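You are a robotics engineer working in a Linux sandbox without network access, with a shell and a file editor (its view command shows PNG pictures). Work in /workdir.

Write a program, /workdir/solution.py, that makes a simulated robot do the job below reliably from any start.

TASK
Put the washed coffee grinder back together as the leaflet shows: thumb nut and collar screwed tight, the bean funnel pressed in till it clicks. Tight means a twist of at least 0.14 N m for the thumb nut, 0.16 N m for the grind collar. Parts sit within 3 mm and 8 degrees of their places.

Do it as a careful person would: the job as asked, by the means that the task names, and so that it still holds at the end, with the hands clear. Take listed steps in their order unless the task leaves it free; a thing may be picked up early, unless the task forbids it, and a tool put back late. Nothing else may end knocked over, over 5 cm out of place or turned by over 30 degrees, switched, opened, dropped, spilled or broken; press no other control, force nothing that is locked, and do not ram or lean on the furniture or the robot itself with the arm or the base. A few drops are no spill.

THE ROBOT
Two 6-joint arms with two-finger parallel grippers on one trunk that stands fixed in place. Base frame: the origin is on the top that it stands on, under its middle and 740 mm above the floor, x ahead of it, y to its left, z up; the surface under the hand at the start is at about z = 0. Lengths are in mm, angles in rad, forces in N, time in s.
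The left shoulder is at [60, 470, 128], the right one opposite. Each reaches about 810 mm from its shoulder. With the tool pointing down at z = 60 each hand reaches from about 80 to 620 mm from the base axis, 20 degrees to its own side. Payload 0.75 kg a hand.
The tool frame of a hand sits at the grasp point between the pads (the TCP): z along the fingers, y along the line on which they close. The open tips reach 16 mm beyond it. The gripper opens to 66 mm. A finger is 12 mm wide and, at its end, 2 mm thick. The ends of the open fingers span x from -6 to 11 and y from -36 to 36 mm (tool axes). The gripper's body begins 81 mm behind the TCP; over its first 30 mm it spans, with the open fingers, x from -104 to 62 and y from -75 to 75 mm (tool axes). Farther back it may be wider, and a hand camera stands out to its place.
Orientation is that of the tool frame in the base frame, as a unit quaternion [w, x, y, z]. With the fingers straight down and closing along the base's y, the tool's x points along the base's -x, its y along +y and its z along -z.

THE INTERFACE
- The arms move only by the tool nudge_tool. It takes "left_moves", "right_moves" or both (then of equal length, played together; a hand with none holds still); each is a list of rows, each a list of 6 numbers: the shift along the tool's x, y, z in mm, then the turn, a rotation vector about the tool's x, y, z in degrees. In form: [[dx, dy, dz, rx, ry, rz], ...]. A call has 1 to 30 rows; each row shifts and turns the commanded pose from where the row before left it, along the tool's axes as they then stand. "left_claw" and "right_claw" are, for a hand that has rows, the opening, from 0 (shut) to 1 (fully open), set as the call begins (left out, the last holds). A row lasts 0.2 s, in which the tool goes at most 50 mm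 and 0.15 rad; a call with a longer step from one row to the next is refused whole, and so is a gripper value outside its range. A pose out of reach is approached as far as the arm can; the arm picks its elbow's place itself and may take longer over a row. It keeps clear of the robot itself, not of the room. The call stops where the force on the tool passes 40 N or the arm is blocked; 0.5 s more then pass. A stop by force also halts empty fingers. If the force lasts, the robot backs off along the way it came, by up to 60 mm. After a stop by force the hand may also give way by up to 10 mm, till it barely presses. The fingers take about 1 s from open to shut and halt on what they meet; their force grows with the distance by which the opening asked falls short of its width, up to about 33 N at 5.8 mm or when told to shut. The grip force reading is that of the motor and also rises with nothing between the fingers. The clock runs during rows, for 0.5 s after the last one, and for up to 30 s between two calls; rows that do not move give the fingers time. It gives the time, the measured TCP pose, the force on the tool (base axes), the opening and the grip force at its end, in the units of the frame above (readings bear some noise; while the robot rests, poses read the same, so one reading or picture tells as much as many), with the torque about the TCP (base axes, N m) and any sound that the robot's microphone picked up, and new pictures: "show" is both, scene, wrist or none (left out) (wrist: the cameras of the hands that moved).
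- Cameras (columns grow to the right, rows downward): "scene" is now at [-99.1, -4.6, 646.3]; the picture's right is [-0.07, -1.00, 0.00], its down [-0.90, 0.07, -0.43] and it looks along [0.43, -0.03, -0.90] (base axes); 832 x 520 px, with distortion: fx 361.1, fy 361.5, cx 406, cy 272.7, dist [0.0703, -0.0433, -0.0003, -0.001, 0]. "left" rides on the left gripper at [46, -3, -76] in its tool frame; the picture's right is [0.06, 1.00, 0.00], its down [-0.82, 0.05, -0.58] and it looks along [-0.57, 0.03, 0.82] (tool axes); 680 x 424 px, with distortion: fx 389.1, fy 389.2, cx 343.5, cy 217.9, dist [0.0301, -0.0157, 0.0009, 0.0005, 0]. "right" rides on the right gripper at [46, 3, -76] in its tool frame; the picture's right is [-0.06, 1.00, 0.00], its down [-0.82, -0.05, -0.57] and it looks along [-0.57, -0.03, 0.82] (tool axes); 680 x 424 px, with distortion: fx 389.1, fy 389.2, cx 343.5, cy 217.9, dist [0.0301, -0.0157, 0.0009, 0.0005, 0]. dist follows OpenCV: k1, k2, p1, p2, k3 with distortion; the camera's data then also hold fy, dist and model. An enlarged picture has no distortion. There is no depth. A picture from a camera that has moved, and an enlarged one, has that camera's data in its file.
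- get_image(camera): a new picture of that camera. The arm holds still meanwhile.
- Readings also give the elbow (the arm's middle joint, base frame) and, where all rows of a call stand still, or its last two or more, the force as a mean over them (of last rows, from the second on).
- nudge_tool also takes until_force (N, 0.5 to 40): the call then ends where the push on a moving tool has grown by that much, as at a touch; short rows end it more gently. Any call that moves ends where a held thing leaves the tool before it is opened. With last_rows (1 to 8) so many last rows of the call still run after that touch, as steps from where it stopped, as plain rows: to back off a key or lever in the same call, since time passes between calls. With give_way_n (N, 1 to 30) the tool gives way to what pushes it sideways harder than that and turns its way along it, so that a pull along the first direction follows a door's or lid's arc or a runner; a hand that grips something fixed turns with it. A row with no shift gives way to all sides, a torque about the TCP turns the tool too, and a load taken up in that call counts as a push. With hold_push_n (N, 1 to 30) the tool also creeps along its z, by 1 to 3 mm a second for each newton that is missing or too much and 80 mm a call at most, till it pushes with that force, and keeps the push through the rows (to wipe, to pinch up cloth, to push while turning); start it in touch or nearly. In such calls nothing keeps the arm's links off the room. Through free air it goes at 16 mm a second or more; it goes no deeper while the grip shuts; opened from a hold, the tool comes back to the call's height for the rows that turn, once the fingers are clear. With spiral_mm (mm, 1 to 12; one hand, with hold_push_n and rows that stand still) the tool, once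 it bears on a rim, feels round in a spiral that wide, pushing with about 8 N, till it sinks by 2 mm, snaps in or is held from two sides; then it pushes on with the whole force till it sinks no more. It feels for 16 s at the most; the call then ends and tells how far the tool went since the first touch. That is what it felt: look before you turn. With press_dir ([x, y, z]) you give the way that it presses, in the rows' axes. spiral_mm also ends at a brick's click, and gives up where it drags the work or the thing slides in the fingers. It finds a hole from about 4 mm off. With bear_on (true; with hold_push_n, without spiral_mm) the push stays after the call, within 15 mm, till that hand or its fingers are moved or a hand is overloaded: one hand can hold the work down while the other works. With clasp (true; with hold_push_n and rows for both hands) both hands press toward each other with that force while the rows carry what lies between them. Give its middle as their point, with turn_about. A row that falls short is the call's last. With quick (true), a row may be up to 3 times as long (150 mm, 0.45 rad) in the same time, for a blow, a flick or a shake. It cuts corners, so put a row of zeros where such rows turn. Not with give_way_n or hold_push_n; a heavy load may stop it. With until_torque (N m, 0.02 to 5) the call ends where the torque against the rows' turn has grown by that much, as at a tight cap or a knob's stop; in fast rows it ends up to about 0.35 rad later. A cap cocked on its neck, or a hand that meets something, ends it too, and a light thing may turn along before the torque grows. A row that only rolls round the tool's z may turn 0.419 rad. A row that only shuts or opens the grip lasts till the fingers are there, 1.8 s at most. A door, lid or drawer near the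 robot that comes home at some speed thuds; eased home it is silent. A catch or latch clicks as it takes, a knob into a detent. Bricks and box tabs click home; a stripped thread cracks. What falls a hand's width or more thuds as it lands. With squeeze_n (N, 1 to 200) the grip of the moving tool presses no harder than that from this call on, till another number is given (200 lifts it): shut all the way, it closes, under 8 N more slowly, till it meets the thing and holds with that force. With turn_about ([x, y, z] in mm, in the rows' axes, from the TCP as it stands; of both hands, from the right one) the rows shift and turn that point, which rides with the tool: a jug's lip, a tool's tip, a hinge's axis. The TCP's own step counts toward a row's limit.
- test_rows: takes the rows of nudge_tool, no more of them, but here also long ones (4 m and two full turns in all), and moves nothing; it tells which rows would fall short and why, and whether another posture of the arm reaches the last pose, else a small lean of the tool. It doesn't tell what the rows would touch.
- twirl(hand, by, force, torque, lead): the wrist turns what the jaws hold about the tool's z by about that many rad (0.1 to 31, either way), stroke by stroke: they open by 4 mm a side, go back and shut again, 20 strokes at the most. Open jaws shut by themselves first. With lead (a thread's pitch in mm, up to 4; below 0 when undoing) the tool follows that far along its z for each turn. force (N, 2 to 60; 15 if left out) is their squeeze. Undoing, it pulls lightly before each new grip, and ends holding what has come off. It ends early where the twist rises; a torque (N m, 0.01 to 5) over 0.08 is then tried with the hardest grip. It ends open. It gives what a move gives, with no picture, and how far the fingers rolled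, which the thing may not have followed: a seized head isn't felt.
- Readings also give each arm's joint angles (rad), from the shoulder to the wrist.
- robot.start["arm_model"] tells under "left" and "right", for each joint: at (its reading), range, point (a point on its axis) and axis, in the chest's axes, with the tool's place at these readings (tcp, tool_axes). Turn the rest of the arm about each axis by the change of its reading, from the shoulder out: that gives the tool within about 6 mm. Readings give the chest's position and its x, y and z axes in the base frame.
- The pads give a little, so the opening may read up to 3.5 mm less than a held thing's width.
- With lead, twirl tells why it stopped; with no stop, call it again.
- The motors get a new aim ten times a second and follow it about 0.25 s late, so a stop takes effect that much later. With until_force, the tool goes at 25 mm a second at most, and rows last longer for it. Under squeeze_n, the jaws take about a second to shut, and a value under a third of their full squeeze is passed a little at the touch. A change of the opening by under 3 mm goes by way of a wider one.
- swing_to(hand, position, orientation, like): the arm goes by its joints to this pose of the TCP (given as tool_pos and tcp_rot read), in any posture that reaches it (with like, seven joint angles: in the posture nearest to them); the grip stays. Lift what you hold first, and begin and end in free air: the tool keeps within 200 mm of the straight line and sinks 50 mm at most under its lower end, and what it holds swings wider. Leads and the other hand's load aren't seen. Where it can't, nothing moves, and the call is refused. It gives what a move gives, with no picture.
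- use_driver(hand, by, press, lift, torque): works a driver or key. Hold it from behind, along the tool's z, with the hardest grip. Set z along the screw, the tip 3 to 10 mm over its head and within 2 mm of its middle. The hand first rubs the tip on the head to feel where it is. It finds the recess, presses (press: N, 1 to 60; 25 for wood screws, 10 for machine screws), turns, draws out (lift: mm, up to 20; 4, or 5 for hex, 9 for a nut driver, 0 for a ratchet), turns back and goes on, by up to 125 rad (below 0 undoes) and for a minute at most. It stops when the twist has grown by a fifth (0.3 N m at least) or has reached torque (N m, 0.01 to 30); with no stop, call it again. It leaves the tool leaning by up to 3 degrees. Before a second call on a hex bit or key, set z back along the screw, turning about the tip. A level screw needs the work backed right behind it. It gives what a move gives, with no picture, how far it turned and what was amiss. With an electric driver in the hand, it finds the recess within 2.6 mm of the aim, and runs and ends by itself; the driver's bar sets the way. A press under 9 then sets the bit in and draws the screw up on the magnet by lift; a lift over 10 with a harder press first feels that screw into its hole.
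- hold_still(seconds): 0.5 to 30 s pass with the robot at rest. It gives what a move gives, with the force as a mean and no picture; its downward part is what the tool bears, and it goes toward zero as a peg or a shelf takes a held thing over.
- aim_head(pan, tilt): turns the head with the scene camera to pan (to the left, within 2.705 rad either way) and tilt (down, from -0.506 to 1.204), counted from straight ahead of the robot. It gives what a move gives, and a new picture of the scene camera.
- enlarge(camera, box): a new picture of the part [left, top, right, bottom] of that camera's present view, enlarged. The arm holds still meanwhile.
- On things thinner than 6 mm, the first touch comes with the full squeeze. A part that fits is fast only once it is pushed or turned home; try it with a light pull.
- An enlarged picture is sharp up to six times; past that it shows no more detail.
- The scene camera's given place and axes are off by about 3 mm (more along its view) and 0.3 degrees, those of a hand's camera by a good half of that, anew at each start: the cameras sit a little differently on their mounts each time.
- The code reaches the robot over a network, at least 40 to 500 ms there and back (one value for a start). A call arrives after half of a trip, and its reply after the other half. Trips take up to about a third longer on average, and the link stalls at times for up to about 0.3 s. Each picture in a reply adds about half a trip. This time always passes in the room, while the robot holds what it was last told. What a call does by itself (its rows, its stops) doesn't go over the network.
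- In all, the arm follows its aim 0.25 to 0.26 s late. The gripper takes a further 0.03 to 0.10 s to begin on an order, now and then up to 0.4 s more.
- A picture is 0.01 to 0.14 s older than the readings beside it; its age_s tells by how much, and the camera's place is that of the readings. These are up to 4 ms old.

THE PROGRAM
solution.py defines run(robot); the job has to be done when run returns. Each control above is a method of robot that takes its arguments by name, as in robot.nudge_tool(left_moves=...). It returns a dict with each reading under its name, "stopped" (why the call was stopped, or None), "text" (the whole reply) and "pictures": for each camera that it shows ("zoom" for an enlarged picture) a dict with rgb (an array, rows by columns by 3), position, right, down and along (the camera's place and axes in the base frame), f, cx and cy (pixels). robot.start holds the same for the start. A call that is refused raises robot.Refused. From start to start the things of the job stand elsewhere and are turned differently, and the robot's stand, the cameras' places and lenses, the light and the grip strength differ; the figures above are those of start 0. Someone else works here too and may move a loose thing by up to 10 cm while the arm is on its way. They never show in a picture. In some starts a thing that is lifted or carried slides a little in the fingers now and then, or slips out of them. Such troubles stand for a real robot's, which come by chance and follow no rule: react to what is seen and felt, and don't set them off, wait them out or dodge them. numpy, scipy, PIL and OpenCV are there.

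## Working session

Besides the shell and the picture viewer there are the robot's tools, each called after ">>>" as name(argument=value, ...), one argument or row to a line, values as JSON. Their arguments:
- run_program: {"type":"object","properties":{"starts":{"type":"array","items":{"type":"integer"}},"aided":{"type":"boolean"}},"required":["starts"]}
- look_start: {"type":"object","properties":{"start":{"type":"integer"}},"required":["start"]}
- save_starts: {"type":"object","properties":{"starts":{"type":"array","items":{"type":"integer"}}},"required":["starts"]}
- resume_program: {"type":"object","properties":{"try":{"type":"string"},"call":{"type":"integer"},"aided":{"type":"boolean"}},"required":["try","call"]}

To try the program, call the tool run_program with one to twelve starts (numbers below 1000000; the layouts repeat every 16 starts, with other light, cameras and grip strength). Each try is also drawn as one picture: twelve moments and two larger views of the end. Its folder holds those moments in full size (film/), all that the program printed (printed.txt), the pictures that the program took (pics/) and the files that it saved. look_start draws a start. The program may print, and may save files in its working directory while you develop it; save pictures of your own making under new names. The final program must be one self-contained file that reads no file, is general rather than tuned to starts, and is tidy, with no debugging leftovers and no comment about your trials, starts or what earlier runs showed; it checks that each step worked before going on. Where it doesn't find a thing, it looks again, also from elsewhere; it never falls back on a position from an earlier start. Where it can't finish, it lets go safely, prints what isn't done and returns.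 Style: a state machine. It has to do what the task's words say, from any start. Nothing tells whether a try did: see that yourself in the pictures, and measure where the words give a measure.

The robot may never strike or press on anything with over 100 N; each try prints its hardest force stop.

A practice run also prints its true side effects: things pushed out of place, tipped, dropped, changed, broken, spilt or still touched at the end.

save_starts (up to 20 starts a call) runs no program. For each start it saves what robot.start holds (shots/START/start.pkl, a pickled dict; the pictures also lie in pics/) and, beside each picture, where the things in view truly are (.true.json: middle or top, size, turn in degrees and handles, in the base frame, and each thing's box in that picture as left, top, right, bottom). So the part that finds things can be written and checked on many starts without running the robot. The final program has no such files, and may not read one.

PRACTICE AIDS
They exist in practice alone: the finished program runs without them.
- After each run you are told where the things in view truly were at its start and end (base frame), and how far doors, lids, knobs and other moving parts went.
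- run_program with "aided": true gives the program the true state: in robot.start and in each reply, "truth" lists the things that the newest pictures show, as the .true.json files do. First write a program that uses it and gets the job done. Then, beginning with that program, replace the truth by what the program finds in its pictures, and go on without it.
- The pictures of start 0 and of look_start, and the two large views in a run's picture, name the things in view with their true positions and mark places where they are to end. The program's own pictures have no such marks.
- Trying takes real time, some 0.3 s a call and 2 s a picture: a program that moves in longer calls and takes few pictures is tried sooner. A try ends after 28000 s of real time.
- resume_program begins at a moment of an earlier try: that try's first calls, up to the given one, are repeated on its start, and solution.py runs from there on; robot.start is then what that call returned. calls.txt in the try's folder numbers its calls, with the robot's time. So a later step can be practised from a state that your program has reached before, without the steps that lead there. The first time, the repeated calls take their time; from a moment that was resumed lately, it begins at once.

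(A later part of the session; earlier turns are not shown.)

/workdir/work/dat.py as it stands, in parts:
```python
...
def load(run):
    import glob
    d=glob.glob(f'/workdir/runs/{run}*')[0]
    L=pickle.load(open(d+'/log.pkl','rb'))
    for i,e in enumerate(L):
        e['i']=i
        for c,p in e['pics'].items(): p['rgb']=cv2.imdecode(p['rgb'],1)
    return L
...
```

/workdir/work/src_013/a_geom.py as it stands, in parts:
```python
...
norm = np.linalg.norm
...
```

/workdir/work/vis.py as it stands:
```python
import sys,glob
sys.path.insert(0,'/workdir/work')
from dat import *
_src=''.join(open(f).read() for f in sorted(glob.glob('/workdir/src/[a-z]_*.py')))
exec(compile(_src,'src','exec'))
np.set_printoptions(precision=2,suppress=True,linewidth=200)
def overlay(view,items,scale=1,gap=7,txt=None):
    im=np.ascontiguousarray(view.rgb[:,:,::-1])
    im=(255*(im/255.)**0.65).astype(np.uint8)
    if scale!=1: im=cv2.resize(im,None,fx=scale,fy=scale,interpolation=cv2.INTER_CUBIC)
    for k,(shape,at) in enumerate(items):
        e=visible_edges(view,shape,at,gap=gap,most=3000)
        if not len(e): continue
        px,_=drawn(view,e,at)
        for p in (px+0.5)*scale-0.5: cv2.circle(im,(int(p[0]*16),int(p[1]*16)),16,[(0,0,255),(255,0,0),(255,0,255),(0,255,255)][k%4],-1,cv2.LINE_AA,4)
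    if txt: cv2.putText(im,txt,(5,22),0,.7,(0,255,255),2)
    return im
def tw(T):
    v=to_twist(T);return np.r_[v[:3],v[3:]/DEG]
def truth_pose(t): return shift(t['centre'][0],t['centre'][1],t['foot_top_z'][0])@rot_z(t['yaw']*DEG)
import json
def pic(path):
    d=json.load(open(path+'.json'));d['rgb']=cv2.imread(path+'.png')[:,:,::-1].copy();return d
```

View /workdir/runs/013_start33/film.png

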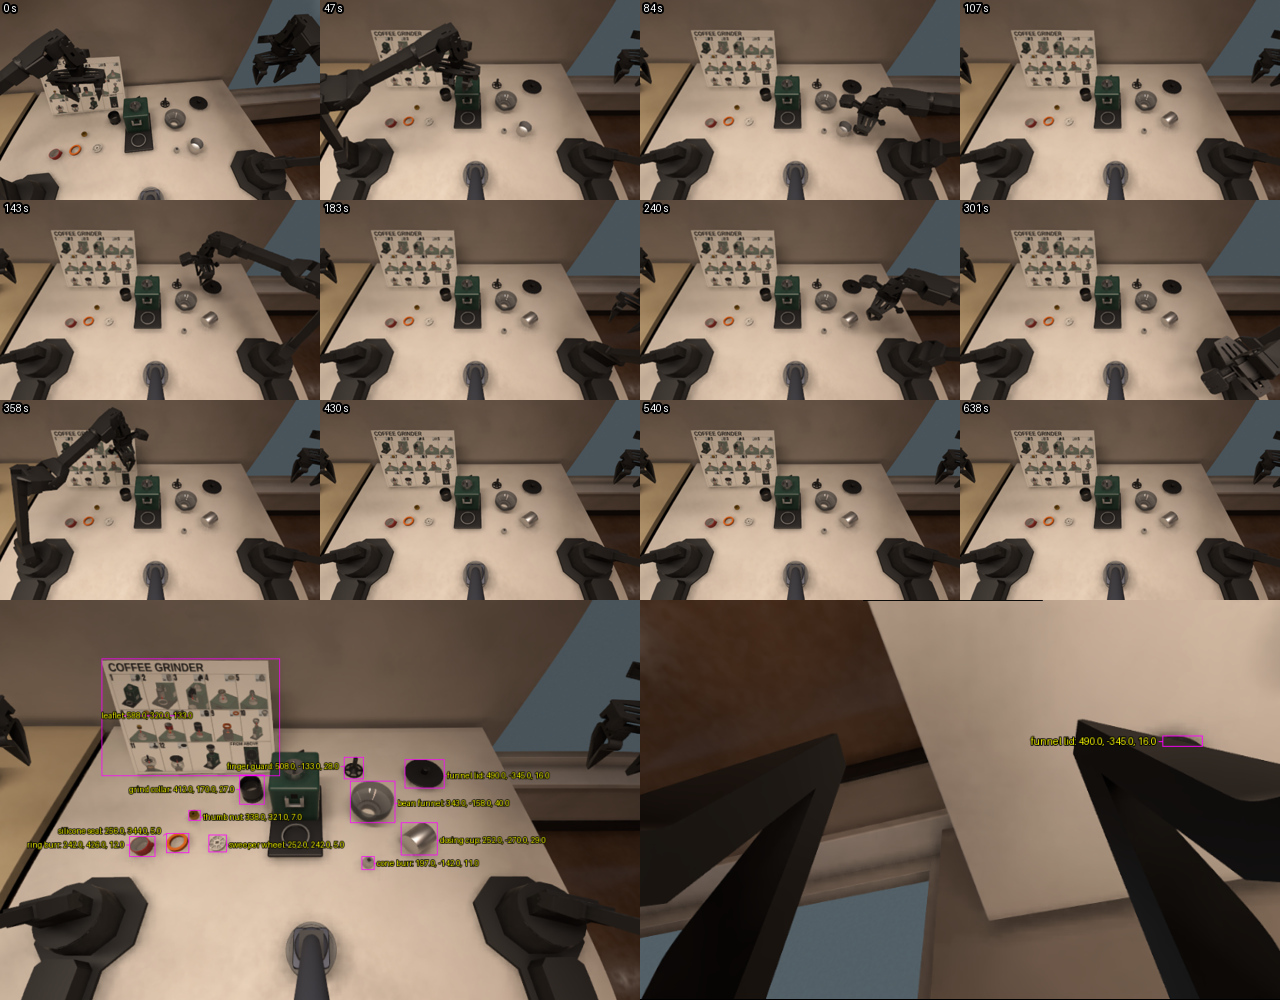

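View /workdir/runs/013_start34/film.png

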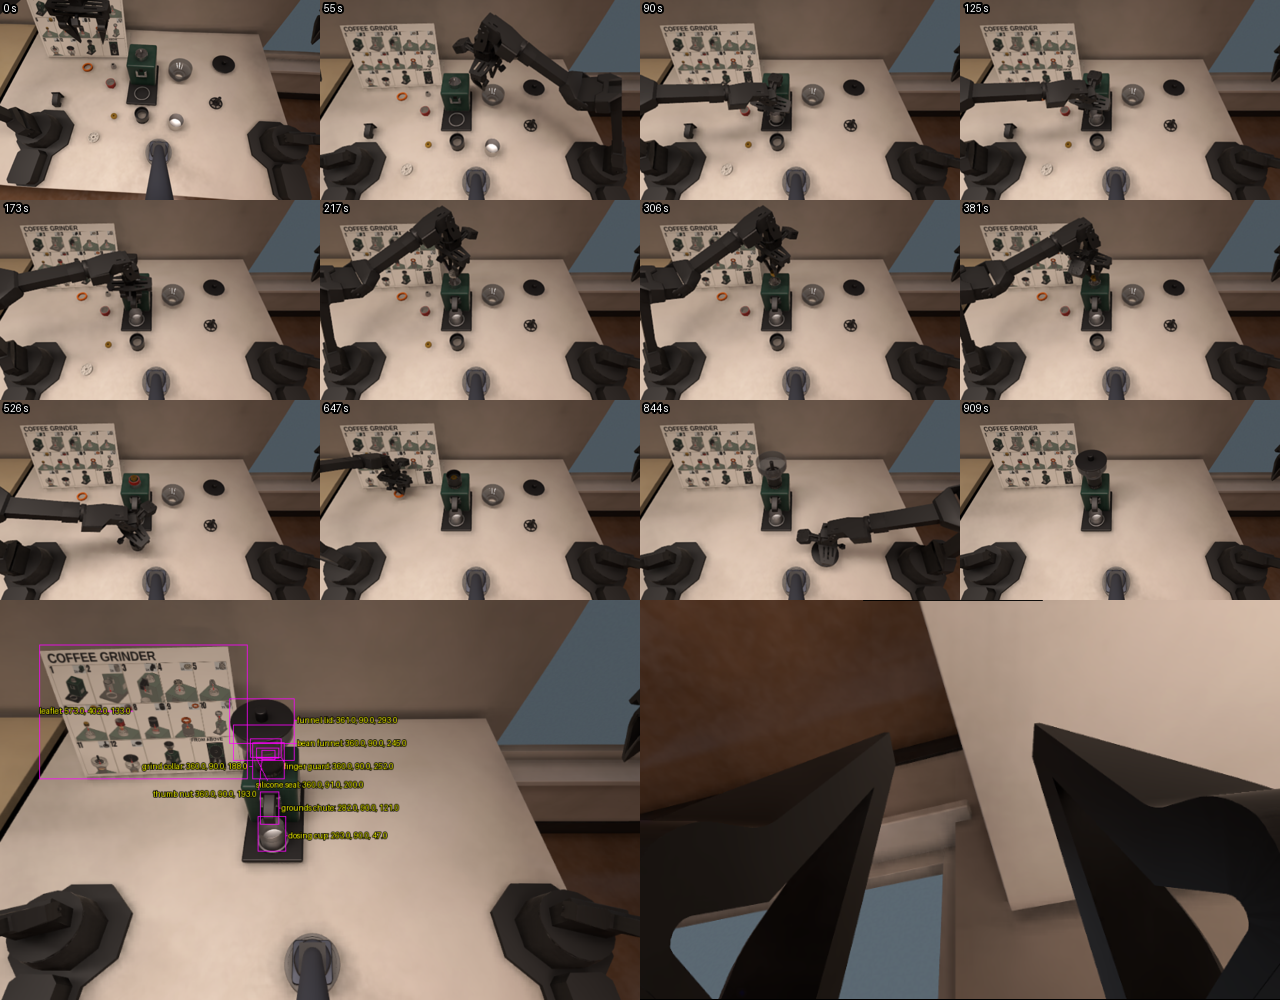

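```bash
cd /workdir; cat > work/slips.py <<'EOF'
from rep import *
for d in sorted(glob.glob('/workdir/runs/'+sys.argv[1]+'*')):
    try: L=pickle.load(open(d+'/log.pkl','rb'))
    except Exception: continue
    C=[e for e in L if e[0] not in('fit','drive')];grasps=0
    for i,(n,k,r) in enumerate(C):
        if n=='nudge_tool' and (k.get('left_claw')==0 or k.get('right_claw')==0): grasps+=1;g=i
        if isinstance(r,dict) and 'left the tool' in (r.get('stopped') or ''):
            s='left' if 'left hand' in r['stopped'] else 'right';p=C[i-1][2]
            rows=np.array(k[s+'_moves']);row=int(r['stopped'].split('row ')[1].split()[0])
            print(os.path.basename(d),'#',i,'grasp',grasps,'gap',C[g][2][s+'_finger_gap'],'at',C[g][2][s+'_tool_pos'],'t+%.1f'%(r['time']-C[g][2]['time']),'from',p[s+'_tool_pos'],'to',r[s+'_tool_pos'],'row',row,'of',len(rows),'step',norm(rows[row-1,:3]).round(),'gap',r[s+'_finger_gap'],r.get('heard'))
EOF
python work/slips.py 0; grep -h "seated\|TRUTH" runs/013_start{34,36,45,47}/trace.txt | grep -A1 seated | grep -v "^--" | cut -c1-170
```

```text
#45 108s    seated dosing cup [0.2 0.  0.1] tilt 0.2
#45 108s    TRUTH dosing cup [1.2 0. ] [16.0, 78.0] yaw -55.0 tilt 0 | body [325.0, 90.0, 99.0] -90.0 0
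#87 192s    seated grounds chute [-0.2 -0.1 -0.6] tilt 0.6
#87 192s    TRUTH grounds chute [ 0. -1.] [98.0, 144.0] yaw -90.0 tilt 3 | body [325.0, 90.0, 99.0] -90.0 0
#111 236s    seated sweeper wheel [0.  0.1 0.5] tilt 0.2
#111 236s    TRUTH sweeper wheel [-0.1  0. ] [155.0, 164.0] yaw 180.0 tilt 0 | body [325.0, 90.0, 99.0] -90.0 0
#139 282s    seated cone burr [ 0.1 -0.   0. ] tilt 0.1
#139 282s    TRUTH cone burr [-0.1  0. ] [164.0, 186.0] yaw -90.0 tilt 0 | body [325.0, 90.0, 99.0] -90.0 0
#168 330s    seated thumb nut [-0.1  0.   6.4] tilt 0.1
#168 330s    TRUTH thumb nut [-0.1  0. ] [192.0, 206.0] yaw -78.0 tilt 0 | body [325.0, 90.0, 99.0] -90.0 0
#226 436s    seated thumb nut [0.  0.  0.2] tilt 0.0
#226 436s    TRUTH thumb nut [-0.1  0. ] [186.0, 200.0] yaw -95.0 tilt 0 | body [325.0, 90.0, 99.0] -90.0 0
#261 517s    seated ring burr [-0.2  0.1 -0.3] tilt 0.2
#261 517s    TRUTH ring burr [-0.1  0. ] [168.0, 191.0] yaw 90.0 tilt 0 | body [325.0, 90.0, 99.0] -90.0 0
#287 565s    seated grind collar [ 0.  -0.1 10. ] tilt 0.1
#287 565s    TRUTH grind collar [-0.1  0. ] [170.0, 224.0] yaw 166.0 tilt 0 | body [325.0, 90.0, 99.0] -90.0 0
#322 628s    seated grind collar [-0.1  0.1  1.1] tilt 0.3
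#322 628s    TRUTH grind collar [-0.1  0. ] [161.0, 215.0] yaw 158.0 tilt 0 | body [325.0, 90.0, 99.0] -90.0 0
#347 667s    seated silicone seal [-0.2  0.2 -0.1] tilt 0.1
#347 667s    TRUTH silicone seal [-0.1  1. ] [196.0, 205.0] yaw -24.0 tilt 0 | body [325.0, 90.0, 99.0] -90.0 0
#380 721s    seated bean funnel [-0.1  0.  -0.1] tilt 0.2
#380 721s    TRUTH bean funnel [-0.1  0. ] [205.0, 285.0] yaw -169.0 tilt 0 | body [325.0, 90.0, 99.0] -90.0 0
#431 812s    seated finger guard [-0.   0.1 -0.2] tilt 0.0
#431 812s    TRUTH finger guard [-0.1  0. ] [225.0, 280.0] yaw -170.0 tilt 0 | body [325.0, 90.0, 99.0] -90.0 0
#484 904s    seated funnel lid [-0.1 -0.1  0.3] tilt 0.1
#484 904s    TRUTH funnel lid [0.9 0. ] [278.0, 309.0] yaw -173.0 tilt 0 | body [325.0, 90.0, 99.0] -90.0 0
#48 112s    seated dosing cup [-1.1 -1.2  0.2] tilt 0.2
#48 112s    TRUTH dosing cup [-0.8 -1. ] [16.0, 78.0] yaw 27.0 tilt 0 | body [375.0, 40.0, 99.0] -90.0 0
#84 191s    seated grounds chute [ 0.2 -0.5 -0.4] tilt 2.5
#84 191s    TRUTH grounds chute [ 0. -1.] [98.0, 144.0] yaw -90.0 tilt 3 | body [375.0, 40.0, 99.0] -90.0 0
#116 245s    seated sweeper wheel [0.  0.1 0.4] tilt 0.2
#116 245s    TRUTH sweeper wheel [-0.1  0. ] [155.0, 164.0] yaw -91.0 tilt 0 | body [375.0, 40.0, 99.0] -90.0 0
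#141 289s    seated cone burr [-0.1 -0.  -0.1] tilt 0.2
#141 289s    TRUTH cone burr [-0.1  0. ] [164.0, 186.0] yaw -180.0 tilt 0 | body [375.0, 40.0, 99.0] -90.0 0
#169 336s    seated thumb nut [-0.1  0.1  6.3] tilt 0.2
#169 336s    TRUTH thumb nut [-0.1  0. ] [192.0, 206.0] yaw 20.0 tilt 0 | body [375.0, 40.0, 99.0] -90.0 0
#228 444s    seated thumb nut [-0.   0.   0.3] tilt 0.1
#228 444s    TRUTH thumb nut [-0.1  0. ] [186.0, 200.0] yaw 20.0 tilt 0 | body [375.0, 40.0, 99.0] -90.0 0
#257 500s    seated ring burr [ 0.3  0.1 -0.1] tilt 0.2
#257 500s    TRUTH ring burr [0.9 0. ] [168.0, 191.0] yaw -91.0 tilt 0 | body [375.0, 40.0, 99.0] -90.0 0
#306 600s    seated grind collar [-0.1 -0.1 10.2] tilt 0.3
#306 600s    TRUTH grind collar [-0.1  0. ] [170.0, 224.0] yaw 119.0 tilt 0 | body [375.0, 40.0, 99.0] -90.0 0
#352 684s    seated grind collar [-0.1  0.1  0.7] tilt 0.3
#352 684s    TRUTH grind collar [-0.1 -1. ] [161.0, 215.0] yaw 174.0 tilt 0 | body [375.0, 41.0, 99.0] -91.0 0
#386 738s    seated silicone seal [-0.4 -0.1 -0. ] tilt 0.1
#386 738s    TRUTH silicone seal [-0.1 -1. ] [196.0, 205.0] yaw -102.0 tilt 0 | body [375.0, 41.0, 99.0] -91.0 0
#422 794s    seated bean funnel [ 0.   0.2 -0. ] tilt 0.1
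#422 794s    TRUTH bean funnel [-0.1 -1. ] [205.0, 285.0] yaw -11.0 tilt 0 | body [375.0, 41.0, 99.0] -91.0 0
#474 890s    seated finger guard [-0.2 -0.2  0.2] tilt 0.3
#474 890s    TRUTH finger guard [-0.1 -1. ] [225.0, 280.0] yaw -24.0 tilt 0 | body [375.0, 41.0, 99.0] -91.0 0
#541 1010s    seated funnel lid [-0.1 -0.2  0.2] tilt 0.4
#541 1010s    TRUTH funnel lid [ 0.9 -3. ] [278.0, 309.0] yaw 74.0 tilt 0 | body [375.0, 41.0, 99.0] -91.0 0
#46 131s    seated dosing cup [ 0.1 -0.3  0.2] tilt 0.2
#46 131s    TRUTH dosing cup [1.2 0. ] [16.0, 78.0] yaw -167.0 tilt 0 | body [375.0, -60.0, 99.0] -90.0 0
#100 255s    seated grounds chute [-0.5  0.  -0.5] tilt 1.1
#100 255s    TRUTH grounds chute [0. 1.] [98.0, 144.0] yaw -90.0 tilt 3 | body [375.0, -60.0, 99.0] -90.0 0
#130 318s    seated sweeper wheel [-0.1 -0.1  0.1] tilt 0.4
#130 318s    TRUTH sweeper wheel [-0.1  0. ] [155.0, 164.0] yaw 88.0 tilt 0 | body [375.0, -60.0, 99.0] -90.0 0
#193 446s    seated cone burr [-0.  0.  0.] tilt 0.1
#193 446s    TRUTH cone burr [-0.1  0. ] [164.0, 186.0] yaw -1.0 tilt 0 | body [375.0, -60.0, 99.0] -90.0 0
#242 545s    seated thumb nut [-0.  -0.1  6.5] tilt 0.1
#242 545s    TRUTH thumb nut [-0.1  0. ] [192.0, 206.0] yaw 141.0 tilt 0 | body [375.0, -60.0, 99.0] -90.0 0
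#303 675s    seated thumb nut [-0.  -0.   0.1] tilt 0.0
#303 675s    TRUTH thumb nut [-0.1  0. ] [186.0, 200.0] yaw 159.0 tilt 0 | body [375.0, -60.0, 99.0] -90.0 0
#359 804s    seated ring burr [-0.2 -0.2  0.1] tilt 0.5
#359 804s    TRUTH ring burr [-1.1 -1. ] [168.0, 191.0] yaw 89.0 tilt 0 | body [375.0, -60.0, 99.0] -90.0 0
#414 920s    seated grind collar [ 0.1  0.  10.3] tilt 0.1
#414 920s    TRUTH grind collar [-0.1  0. ] [170.0, 224.0] yaw 90.0 tilt 0 | body [375.0, -60.0, 99.0] -90.0 0
#443 986s    seated grind collar [-0.1 -0.1  0.9] tilt 0.3
#443 986s    TRUTH grind collar [-0.1  0. ] [161.0, 215.0] yaw 95.0 tilt 0 | body [374.0, -59.0, 99.0] -91.0 0
#474 1042s    seated silicone seal [-0.3 -0.  -0.5] tilt 0.4
#474 1042s    TRUTH silicone seal [-0.1 -1. ] [196.0, 205.0] yaw -36.0 tilt 0 | body [374.0, -59.0, 99.0] -91.0 0
#505 1100s    seated bean funnel [ 0.1  0.1 -0.2] tilt 0.1
#505 1100s    TRUTH bean funnel [-0.1  0. ] [205.0, 285.0] yaw 22.0 tilt 0 | body [374.0, -59.0, 99.0] -91.0 0
#537 1166s    seated finger guard [-0.1  1.6 -0.1] tilt 0.1
#537 1166s    TRUTH finger guard [0.9 1. ] [225.0, 280.0] yaw -126.0 tilt 0 | body [374.0, -59.0, 99.0] -91.0 0
#568 1226s    seated funnel lid [-0.1  0.1  0.1] tilt 0.4
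#568 1226s    TRUTH funnel lid [0.9 0. ] [278.0, 309.0] yaw 149.0 tilt 0 | body [374.0, -59.0, 99.0] -91.0 0
#47 114s    seated dosing cup [-0.   0.5  0.3] tilt 0.3
#47 114s    TRUTH dosing cup [1.2 1. ] [16.0, 78.0] yaw -103.0 tilt 0 | body [275.0, -10.0, 99.0] -90.0 0
#79 170s    seated grounds chute [-0.2 -0.1 -0.6] tilt 0.5
#79 170s    TRUTH grounds chute [0. 0.] [98.0, 144.0] yaw -90.0 tilt 3 | body [275.0, -10.0, 99.0] -90.0 0
#109 222s    seated sweeper wheel [0.1 0.2 0.1] tilt 0.3
#109 222s    TRUTH sweeper wheel [-0.1  0. ] [155.0, 164.0] yaw 89.0 tilt 0 | body [275.0, -10.0, 99.0] -90.0 0
#138 270s    seated cone burr [0.1 0.1 0. ] tilt 0.1
#138 270s    TRUTH cone burr [-0.1  0. ] [164.0, 186.0] yaw -1.0 tilt 0 | body [275.0, -10.0, 99.0] -90.0 0
#166 322s    seated thumb nut [ 0.  -0.2  6.7] tilt 0.2
#166 322s    TRUTH thumb nut [-0.1  0. ] [192.0, 206.0] yaw 60.0 tilt 0 | body [275.0, -10.0, 99.0] -90.0 0
#227 437s    seated thumb nut [ 0.  -0.   0.1] tilt 0.0
#227 437s    TRUTH thumb nut [-0.1  0. ] [186.0, 200.0] yaw -17.0 tilt 0 | body [275.0, -10.0, 99.0] -90.0 0
#252 491s    seated ring burr [-0.   0.2 -0.3] tilt 0.2
#252 491s    TRUTH ring burr [-0.1  0. ] [168.0, 191.0] yaw -91.0 tilt 0 | body [275.0, -10.0, 99.0] -90.0 0
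#281 548s    seated grind collar [ 0.2  0.1 10.2] tilt 0.1
#281 548s    TRUTH grind collar [-0.1  0. ] [170.0, 224.0] yaw -143.0 tilt 0 | body [275.0, -10.0, 99.0] -90.0 0
#325 622s    seated grind collar [-0.1 -0.1  1. ] tilt 0.3
#325 622s    TRUTH grind collar [-0.1 -1. ] [161.0, 215.0] yaw -154.0 tilt 0 | body [274.0, -7.0, 99.0] -92.0 0
#348 664s    seated silicone seal [0.3 0.1 0. ] tilt 0.2
#348 664s    TRUTH silicone seal [-0.1 -1. ] [196.0, 205.0] yaw -71.0 tilt 0 | body [274.0, -7.0, 99.0] -92.0 0
#383 722s    seated bean funnel [-0.2  0.3 -0.1] tilt 0.5
#383 722s    TRUTH bean funnel [-0.1 -1. ] [205.0, 285.0] yaw 138.0 tilt 0 | body [274.0, -7.0, 99.0] -92.0 0
#411 777s    seated finger guard [-0.  -0.1 -0.9] tilt 0.3
#411 777s    TRUTH finger guard [-0.1 -3. ] [225.0, 280.0] yaw -39.0 tilt 0 | body [274.0, -7.0, 99.0] -92.0 0
#466 887s    seated funnel lid [-0.3  0.1  0.2] tilt 0.0
#466 887s    TRUTH funnel lid [-1.1 -1. ] [278.0, 309.0] yaw 123.0 tilt 0 | body [274.0, -7.0, 99.0] -92.0 0Traceback (most recent call last):
  File "/workdir/work/slips.py", line 6, in <module>
    for i,(n,k,r) in enumerate(C):
          ^^^^^^^
ValueError: too many values to unpack (expected 3)
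```

```bash
cd /workdir; for r in 009 01; do python work/slips.py $r; done; sed -n '/seated grind collar/,/seated grind collar/p' runs/013_start47/trace.txt | grep "roll\|gap\|!!" | cut -c1-170;  grep -A200 "===== funnel lid" runs/013_start36/trace.txt | tail -62 | cut -c1-170
```

```text
009_start9 # 26 grasp 1 gap 41.5 at [265.1, 439.8, 24.9] t+2.8 from [265.1, 439.8, 24.9] to [265.2, 441.3, 56.1] row 5 of 5 step 0.0 gap 0.0 None
013_start32 # 141 grasp 4 gap 27.7 at [429.3, 135.7, 20.9] t+2.7 from [427.5, 136.2, 45.8] to [427.7, 136.0, 46.1] row 1 of 1 step 0.0 gap 0.0 None
013_start33 # 33 grasp 1 gap 56.8 at [192.9, -229.9, 61.7] t+5.8 from [191.0, -230.3, 91.5] to [232.0, -122.5, 120.4] row 7 of 15 step 21.0 gap 0.0 None
013_start45 # 318 grasp 16 gap 41.6 at [380.9, 75.8, 22.9] t+6.6 from [381.0, 76.7, 47.1] to [254.5, 131.5, 70.8] row 9 of 25 step 12.0 gap 0.0 None
#286 554s    gap 0 -> 58.0 18.9
#288 559s    roll 2.57 True tilt 0.9 screwed 0.0 F [-1.1, -0.3, 0.0] M [-0.2, -0.06, 0.03] gap 57.8
#289 560s    gap 70.8 -> 66.0 0.0
#290 564s    roll -2.87 True tilt 1.0 screwed 0.9 F [7.8, 12.8, 5.9] M [-0.18, 0.19, 0.05] gap 66.0
#295 570s    gap 0 -> 58.5 18.2
#297 576s    roll 2.56 True tilt 1.3 screwed 0.9 F [-2.6, -3.2, -6.9] M [0.14, -0.42, 0.05] gap 58.5
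#298 577s    gap 70.8 -> 66.0 0.0
#299 581s    roll -2.88 True tilt 1.0 screwed 1.7 F [7.0, 13.4, 6.1] M [-0.27, 0.06, -0.04] gap 66.0
#304 587s    gap 0 -> 58.5 18.7
#306 592s    roll 2.56 True tilt 0.1 screwed 1.7 F [9.0, 15.5, 8.2] M [-0.31, 0.1, 0.02] gap 58.5
#307 594s    gap 70.8 -> 66.0 0.1
#308 598s    roll -2.87 True tilt 0.1 screwed 2.6 F [5.5, 8.2, 3.0] M [-0.22, 0.04, -0.04] gap 66.0
#313 604s    gap 0 -> 58.0 19.4
#315 608s    !! {'stopped': 'stopped in row 10 (right hand): the torque grew by the amount asked; the commanded pose is now the measured one'}
#316 609s    roll 0.05 False tilt 0.4 screwed 2.6 F [-15.6, -24.2, -9.9] M [0.17, 0.01, -0.22] gap 58.0
#317 610s    roll 0.05 True tilt 0.4 screwed 3.0 F [-3.4, -4.0, 0.6] M [-0.44, -0.01, 0.08] gap 58.0
#318 612s    roll 0.07 True tilt 0.4 screwed 3.0 F [-1.8, -1.6, 1.8] M [-0.53, -0.08, 0.24] gap 58.0
#319 613s    roll 0.09 True tilt 0.5 screwed 3.0 F [-15.2, -25.0, -9.8] M [0.18, -0.03, 0.23] gap 58.0
#320 614s    roll 0.13 True tilt 0.3 screwed 3.0 F [-13.8, -23.8, -12.1] M [0.18, -0.07, 0.25] gap 58.0
#321 616s    roll 0.15 True tilt 0.3 screwed 3.0 F [-11.1, -17.9, -5.4] M [0.17, -0.03, 0.29] gap 58.0
#322 617s    roll 0.18 True tilt 0.4 screwed 3.0 F [-10.2, -17.0, -5.4] M [0.13, -0.04, 0.34] gap 58.0
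#323 618s    gap 70.8 -> 66.0 0.0
#496 926s    gap 39.0 -> 39.2 0.2
#498 928s    fit funnel lid  0.87 n121 s8 [ 2.1 -6.6 -0.  -0.2 -0.  -0.1]
#498 928s -- choose
#499 932s ===== funnel lid left at [ 233.2 -161.5] lean 32 skew [0. 0. 0.] rest None
#499 932s -- approach
#500 933s    gap 39.0 -> 39.2 0.1
#502 940s    fit funnel lid  0.74 n146 s1 [ 3.3 -2.1 -2.5 -0.1 -0.4  0.2]
#502 940s    fit funnel lid wide 0.72 n150 s1 [ 3.3 -2.2 -2.5  0.1 -0.3  0.1]
#502 940s -- hover
#504 943s    fit funnel lid  0.84 n144 s1 [ 0.5 -0.7 -0.1  0.   0.2  0.1]
#504 943s    fit funnel lid wide 0.84 n145 s0 [ 0.4 -0.8 -0.1  0.1  0.2  0.2]
#504 943s -- take
#515 959s    gap 0 -> 20.0 33.0
#517 961s    fit funnel lid  0.79 n123 s0 [ 0.3  0.2  0.1 -0.1  0.1 -0. ]
#517 961s    fit funnel lid wide 0.79 n124 s0 [ 0.3  0.2  0.1 -0.1  0.1  0. ]
#517 961s -- carry
#518 966s -- align
#519 967s    fit funnel lid  0.79 n122 s0 [ 0.   0.  -0.  -0.1  0.1 -0. ]
#519 967s    fit funnel lid wide 0.79 n122 s0 [ 0.   0.1 -0.  -0.1  0.1  0. ]
#519 967s    fit grinder body  0.00 n0 s0 [ 0. -0.  0. -0. -0. -0.]
#519 967s    fit finger guard  0.00 n0 s0 [ 0. -0.  0.  0. -0.  0.]
#519 967s    fit bean funnel  0.00 n0 s0 [-0.  0.  0.  0. -0. -0.]
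#520 967s    fit grinder body  0.65 n48 s0 [ 0. -0.  0.  0.  0. -0.]
#520 967s    fit finger guard  0.48 n240 s0 [-0.1 -0.  -0.1 -0.   0.  -0. ]
#520 967s    fit bean funnel  0.66 n464 s0 [-0.   0.   0.   0.   0.1  0. ]
#520 967s    fit funnel lid  0.61 n250 s2 [ 0.9 -1.  -0.6  0.3 -0.1  0.1]
#520 967s    sighted [-14.1   5.9 304.3] doubt 0.84
#520 967s    TRUTH funnel lid [-11.1   5. ] [302.0, 335.0] yaw 73.0 tilt 1 | body [375.0, 41.0, 99.0] -91.0 0
#523 972s    fit funnel lid  0.79 n124 s0 [-0.   0.  -0.  -0.1  0.  -0. ]
#523 972s    fit funnel lid wide 0.79 n123 s0 [ 0.   0.1 -0.  -0.2  0.1 -0. ]
#523 972s    fit grinder body  0.00 n0 s0 [ 0. -0.  0.  0. -0. -0.]
#523 972s    fit finger guard  0.00 n0 s0 [ 0.  0.  0. -0.  0.  0.]
#523 972s    fit bean funnel  0.00 n0 s0 [-0. -0.  0.  0. -0. -0.]
#524 972s    fit grinder body  0.61 n50 s0 [-0. -0. -0.  0. -0. -0.]
#524 972s    fit finger guard  0.46 n233 s0 [-0.  0. -0. -0.  0.  0.]
#524 972s    fit bean funnel  0.66 n470 s0 [-0.  0. -0.  0.  0.  0.]
#524 972s    fit funnel lid  0.64 n241 s0 [ 0.1 -0.2  0.1  0.1 -0.   0. ]
#524 972s    sighted [ -0.7  -1.5 291.7] doubt 0.71
#524 972s    TRUTH funnel lid [ 1.9 -2. ] [290.0, 322.0] yaw 74.0 tilt 0 | body [375.0, 41.0, 99.0] -91.0 0
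#530 981s    aligned [ -0.4   0.3 291.5]
#530 981s -- insert
#531 983s    push 2 [  0.7  -0.  285.6] F [10.6, -13.2, 8.7] M [0.1, 0.11, 0.01] gap 20.0
#532 984s    push 2 [  1.2  -0.2 285.1] F [8.8, -10.7, 9.7] M [0.27, 0.03, 0.05] gap 20.0
#533 990s    push 13 [  0.2  -0.3 284.6] F [5.2, -7.0, 6.3] M [0.22, 0.06, 0.06] gap 20.0
#534 996s    !! {'heard': 'pop'}
#534 996s    push 13 [ -0.5  -2.  281.5] F [5.6, -9.4, 6.7] M [0.1, 0.01, 0.03] gap 20.0
#535 997s    push 2 [ -0.4  -1.9 281.4] F [7.6, -10.9, 9.6] M [0.3, 0.15, 0.04] gap 20.0
#536 1003s    push 13 [ -0.2  -2.6 278.6] F [4.4, -6.1, 3.2] M [-0.03, 0.02, 0.03] gap 20.0
#537 1005s    push 2 [ -0.6  -2.3 278.8] F [1.3, -2.4, 0.7] M [-0.04, -0.12, 0.01] gap 20.0
#537 1005s -- let_go
#538 1006s    push 2 [ -0.9  -2.5 280.3] F [-6.2, 9.2, -6.8] M [-0.11, 0.04, -0.04] gap 20.0
#539 1007s    gap 28 -> 28.1 0.0
#540 1010s -- check
#541 1010s    fit grinder body  0.00 n0 s0 [ 0.  0.  0. -0.  0. -0.]
#541 1010s    fit finger guard  0.00 n0 s0 [ 0.  0. -0.  0. -0.  0.]
#541 1010s    fit bean funnel  0.00 n0 s0 [-0.  0.  0. -0. -0. -0.]
#541 1010s    fit funnel lid  0.83 n135 s3 [-1.9  1.2  1.1  0.3  0.6 -0.2]
#541 1010s    fit funnel lid wide 0.83 n134 s1 [-1.7  2.5  1.5 -0.7  0.4 -0.1]
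#541 1010s    seated funnel lid [-0.1 -0.2  0.2] tilt 0.4
#541 1010s    TRUTH funnel lid [ 0.9 -3. ] [278.0, 309.0] yaw 74.0 tilt 0 | body [375.0, 41.0, 99.0] -91.0 0
#541 1010s -- choose
#541 1010s -- finish
```

```bash
cd /workdir && ls && cat build.sh && wc -l src/*.py
```

```text
__pycache__
build.sh
pics
runs
shots
solution.py
src
start0
work
#!/bin/bash
cd /workdir; cat src/[a-z]_*.py > solution.py
for f in "$@"; do cat work/$f.py >> solution.py; done
python -m py_compile solution.py
   93 src/a_geom.py
  186 src/b_shapes.py
  239 src/c_fit.py
  202 src/d_models.py
   68 src/e_belief.py
  104 src/f_arm.py
  263 src/g_rig.py
  242 src/h_plan.py
  155 src/i_find.py
  522 src/j_job.py
 2074 total
```

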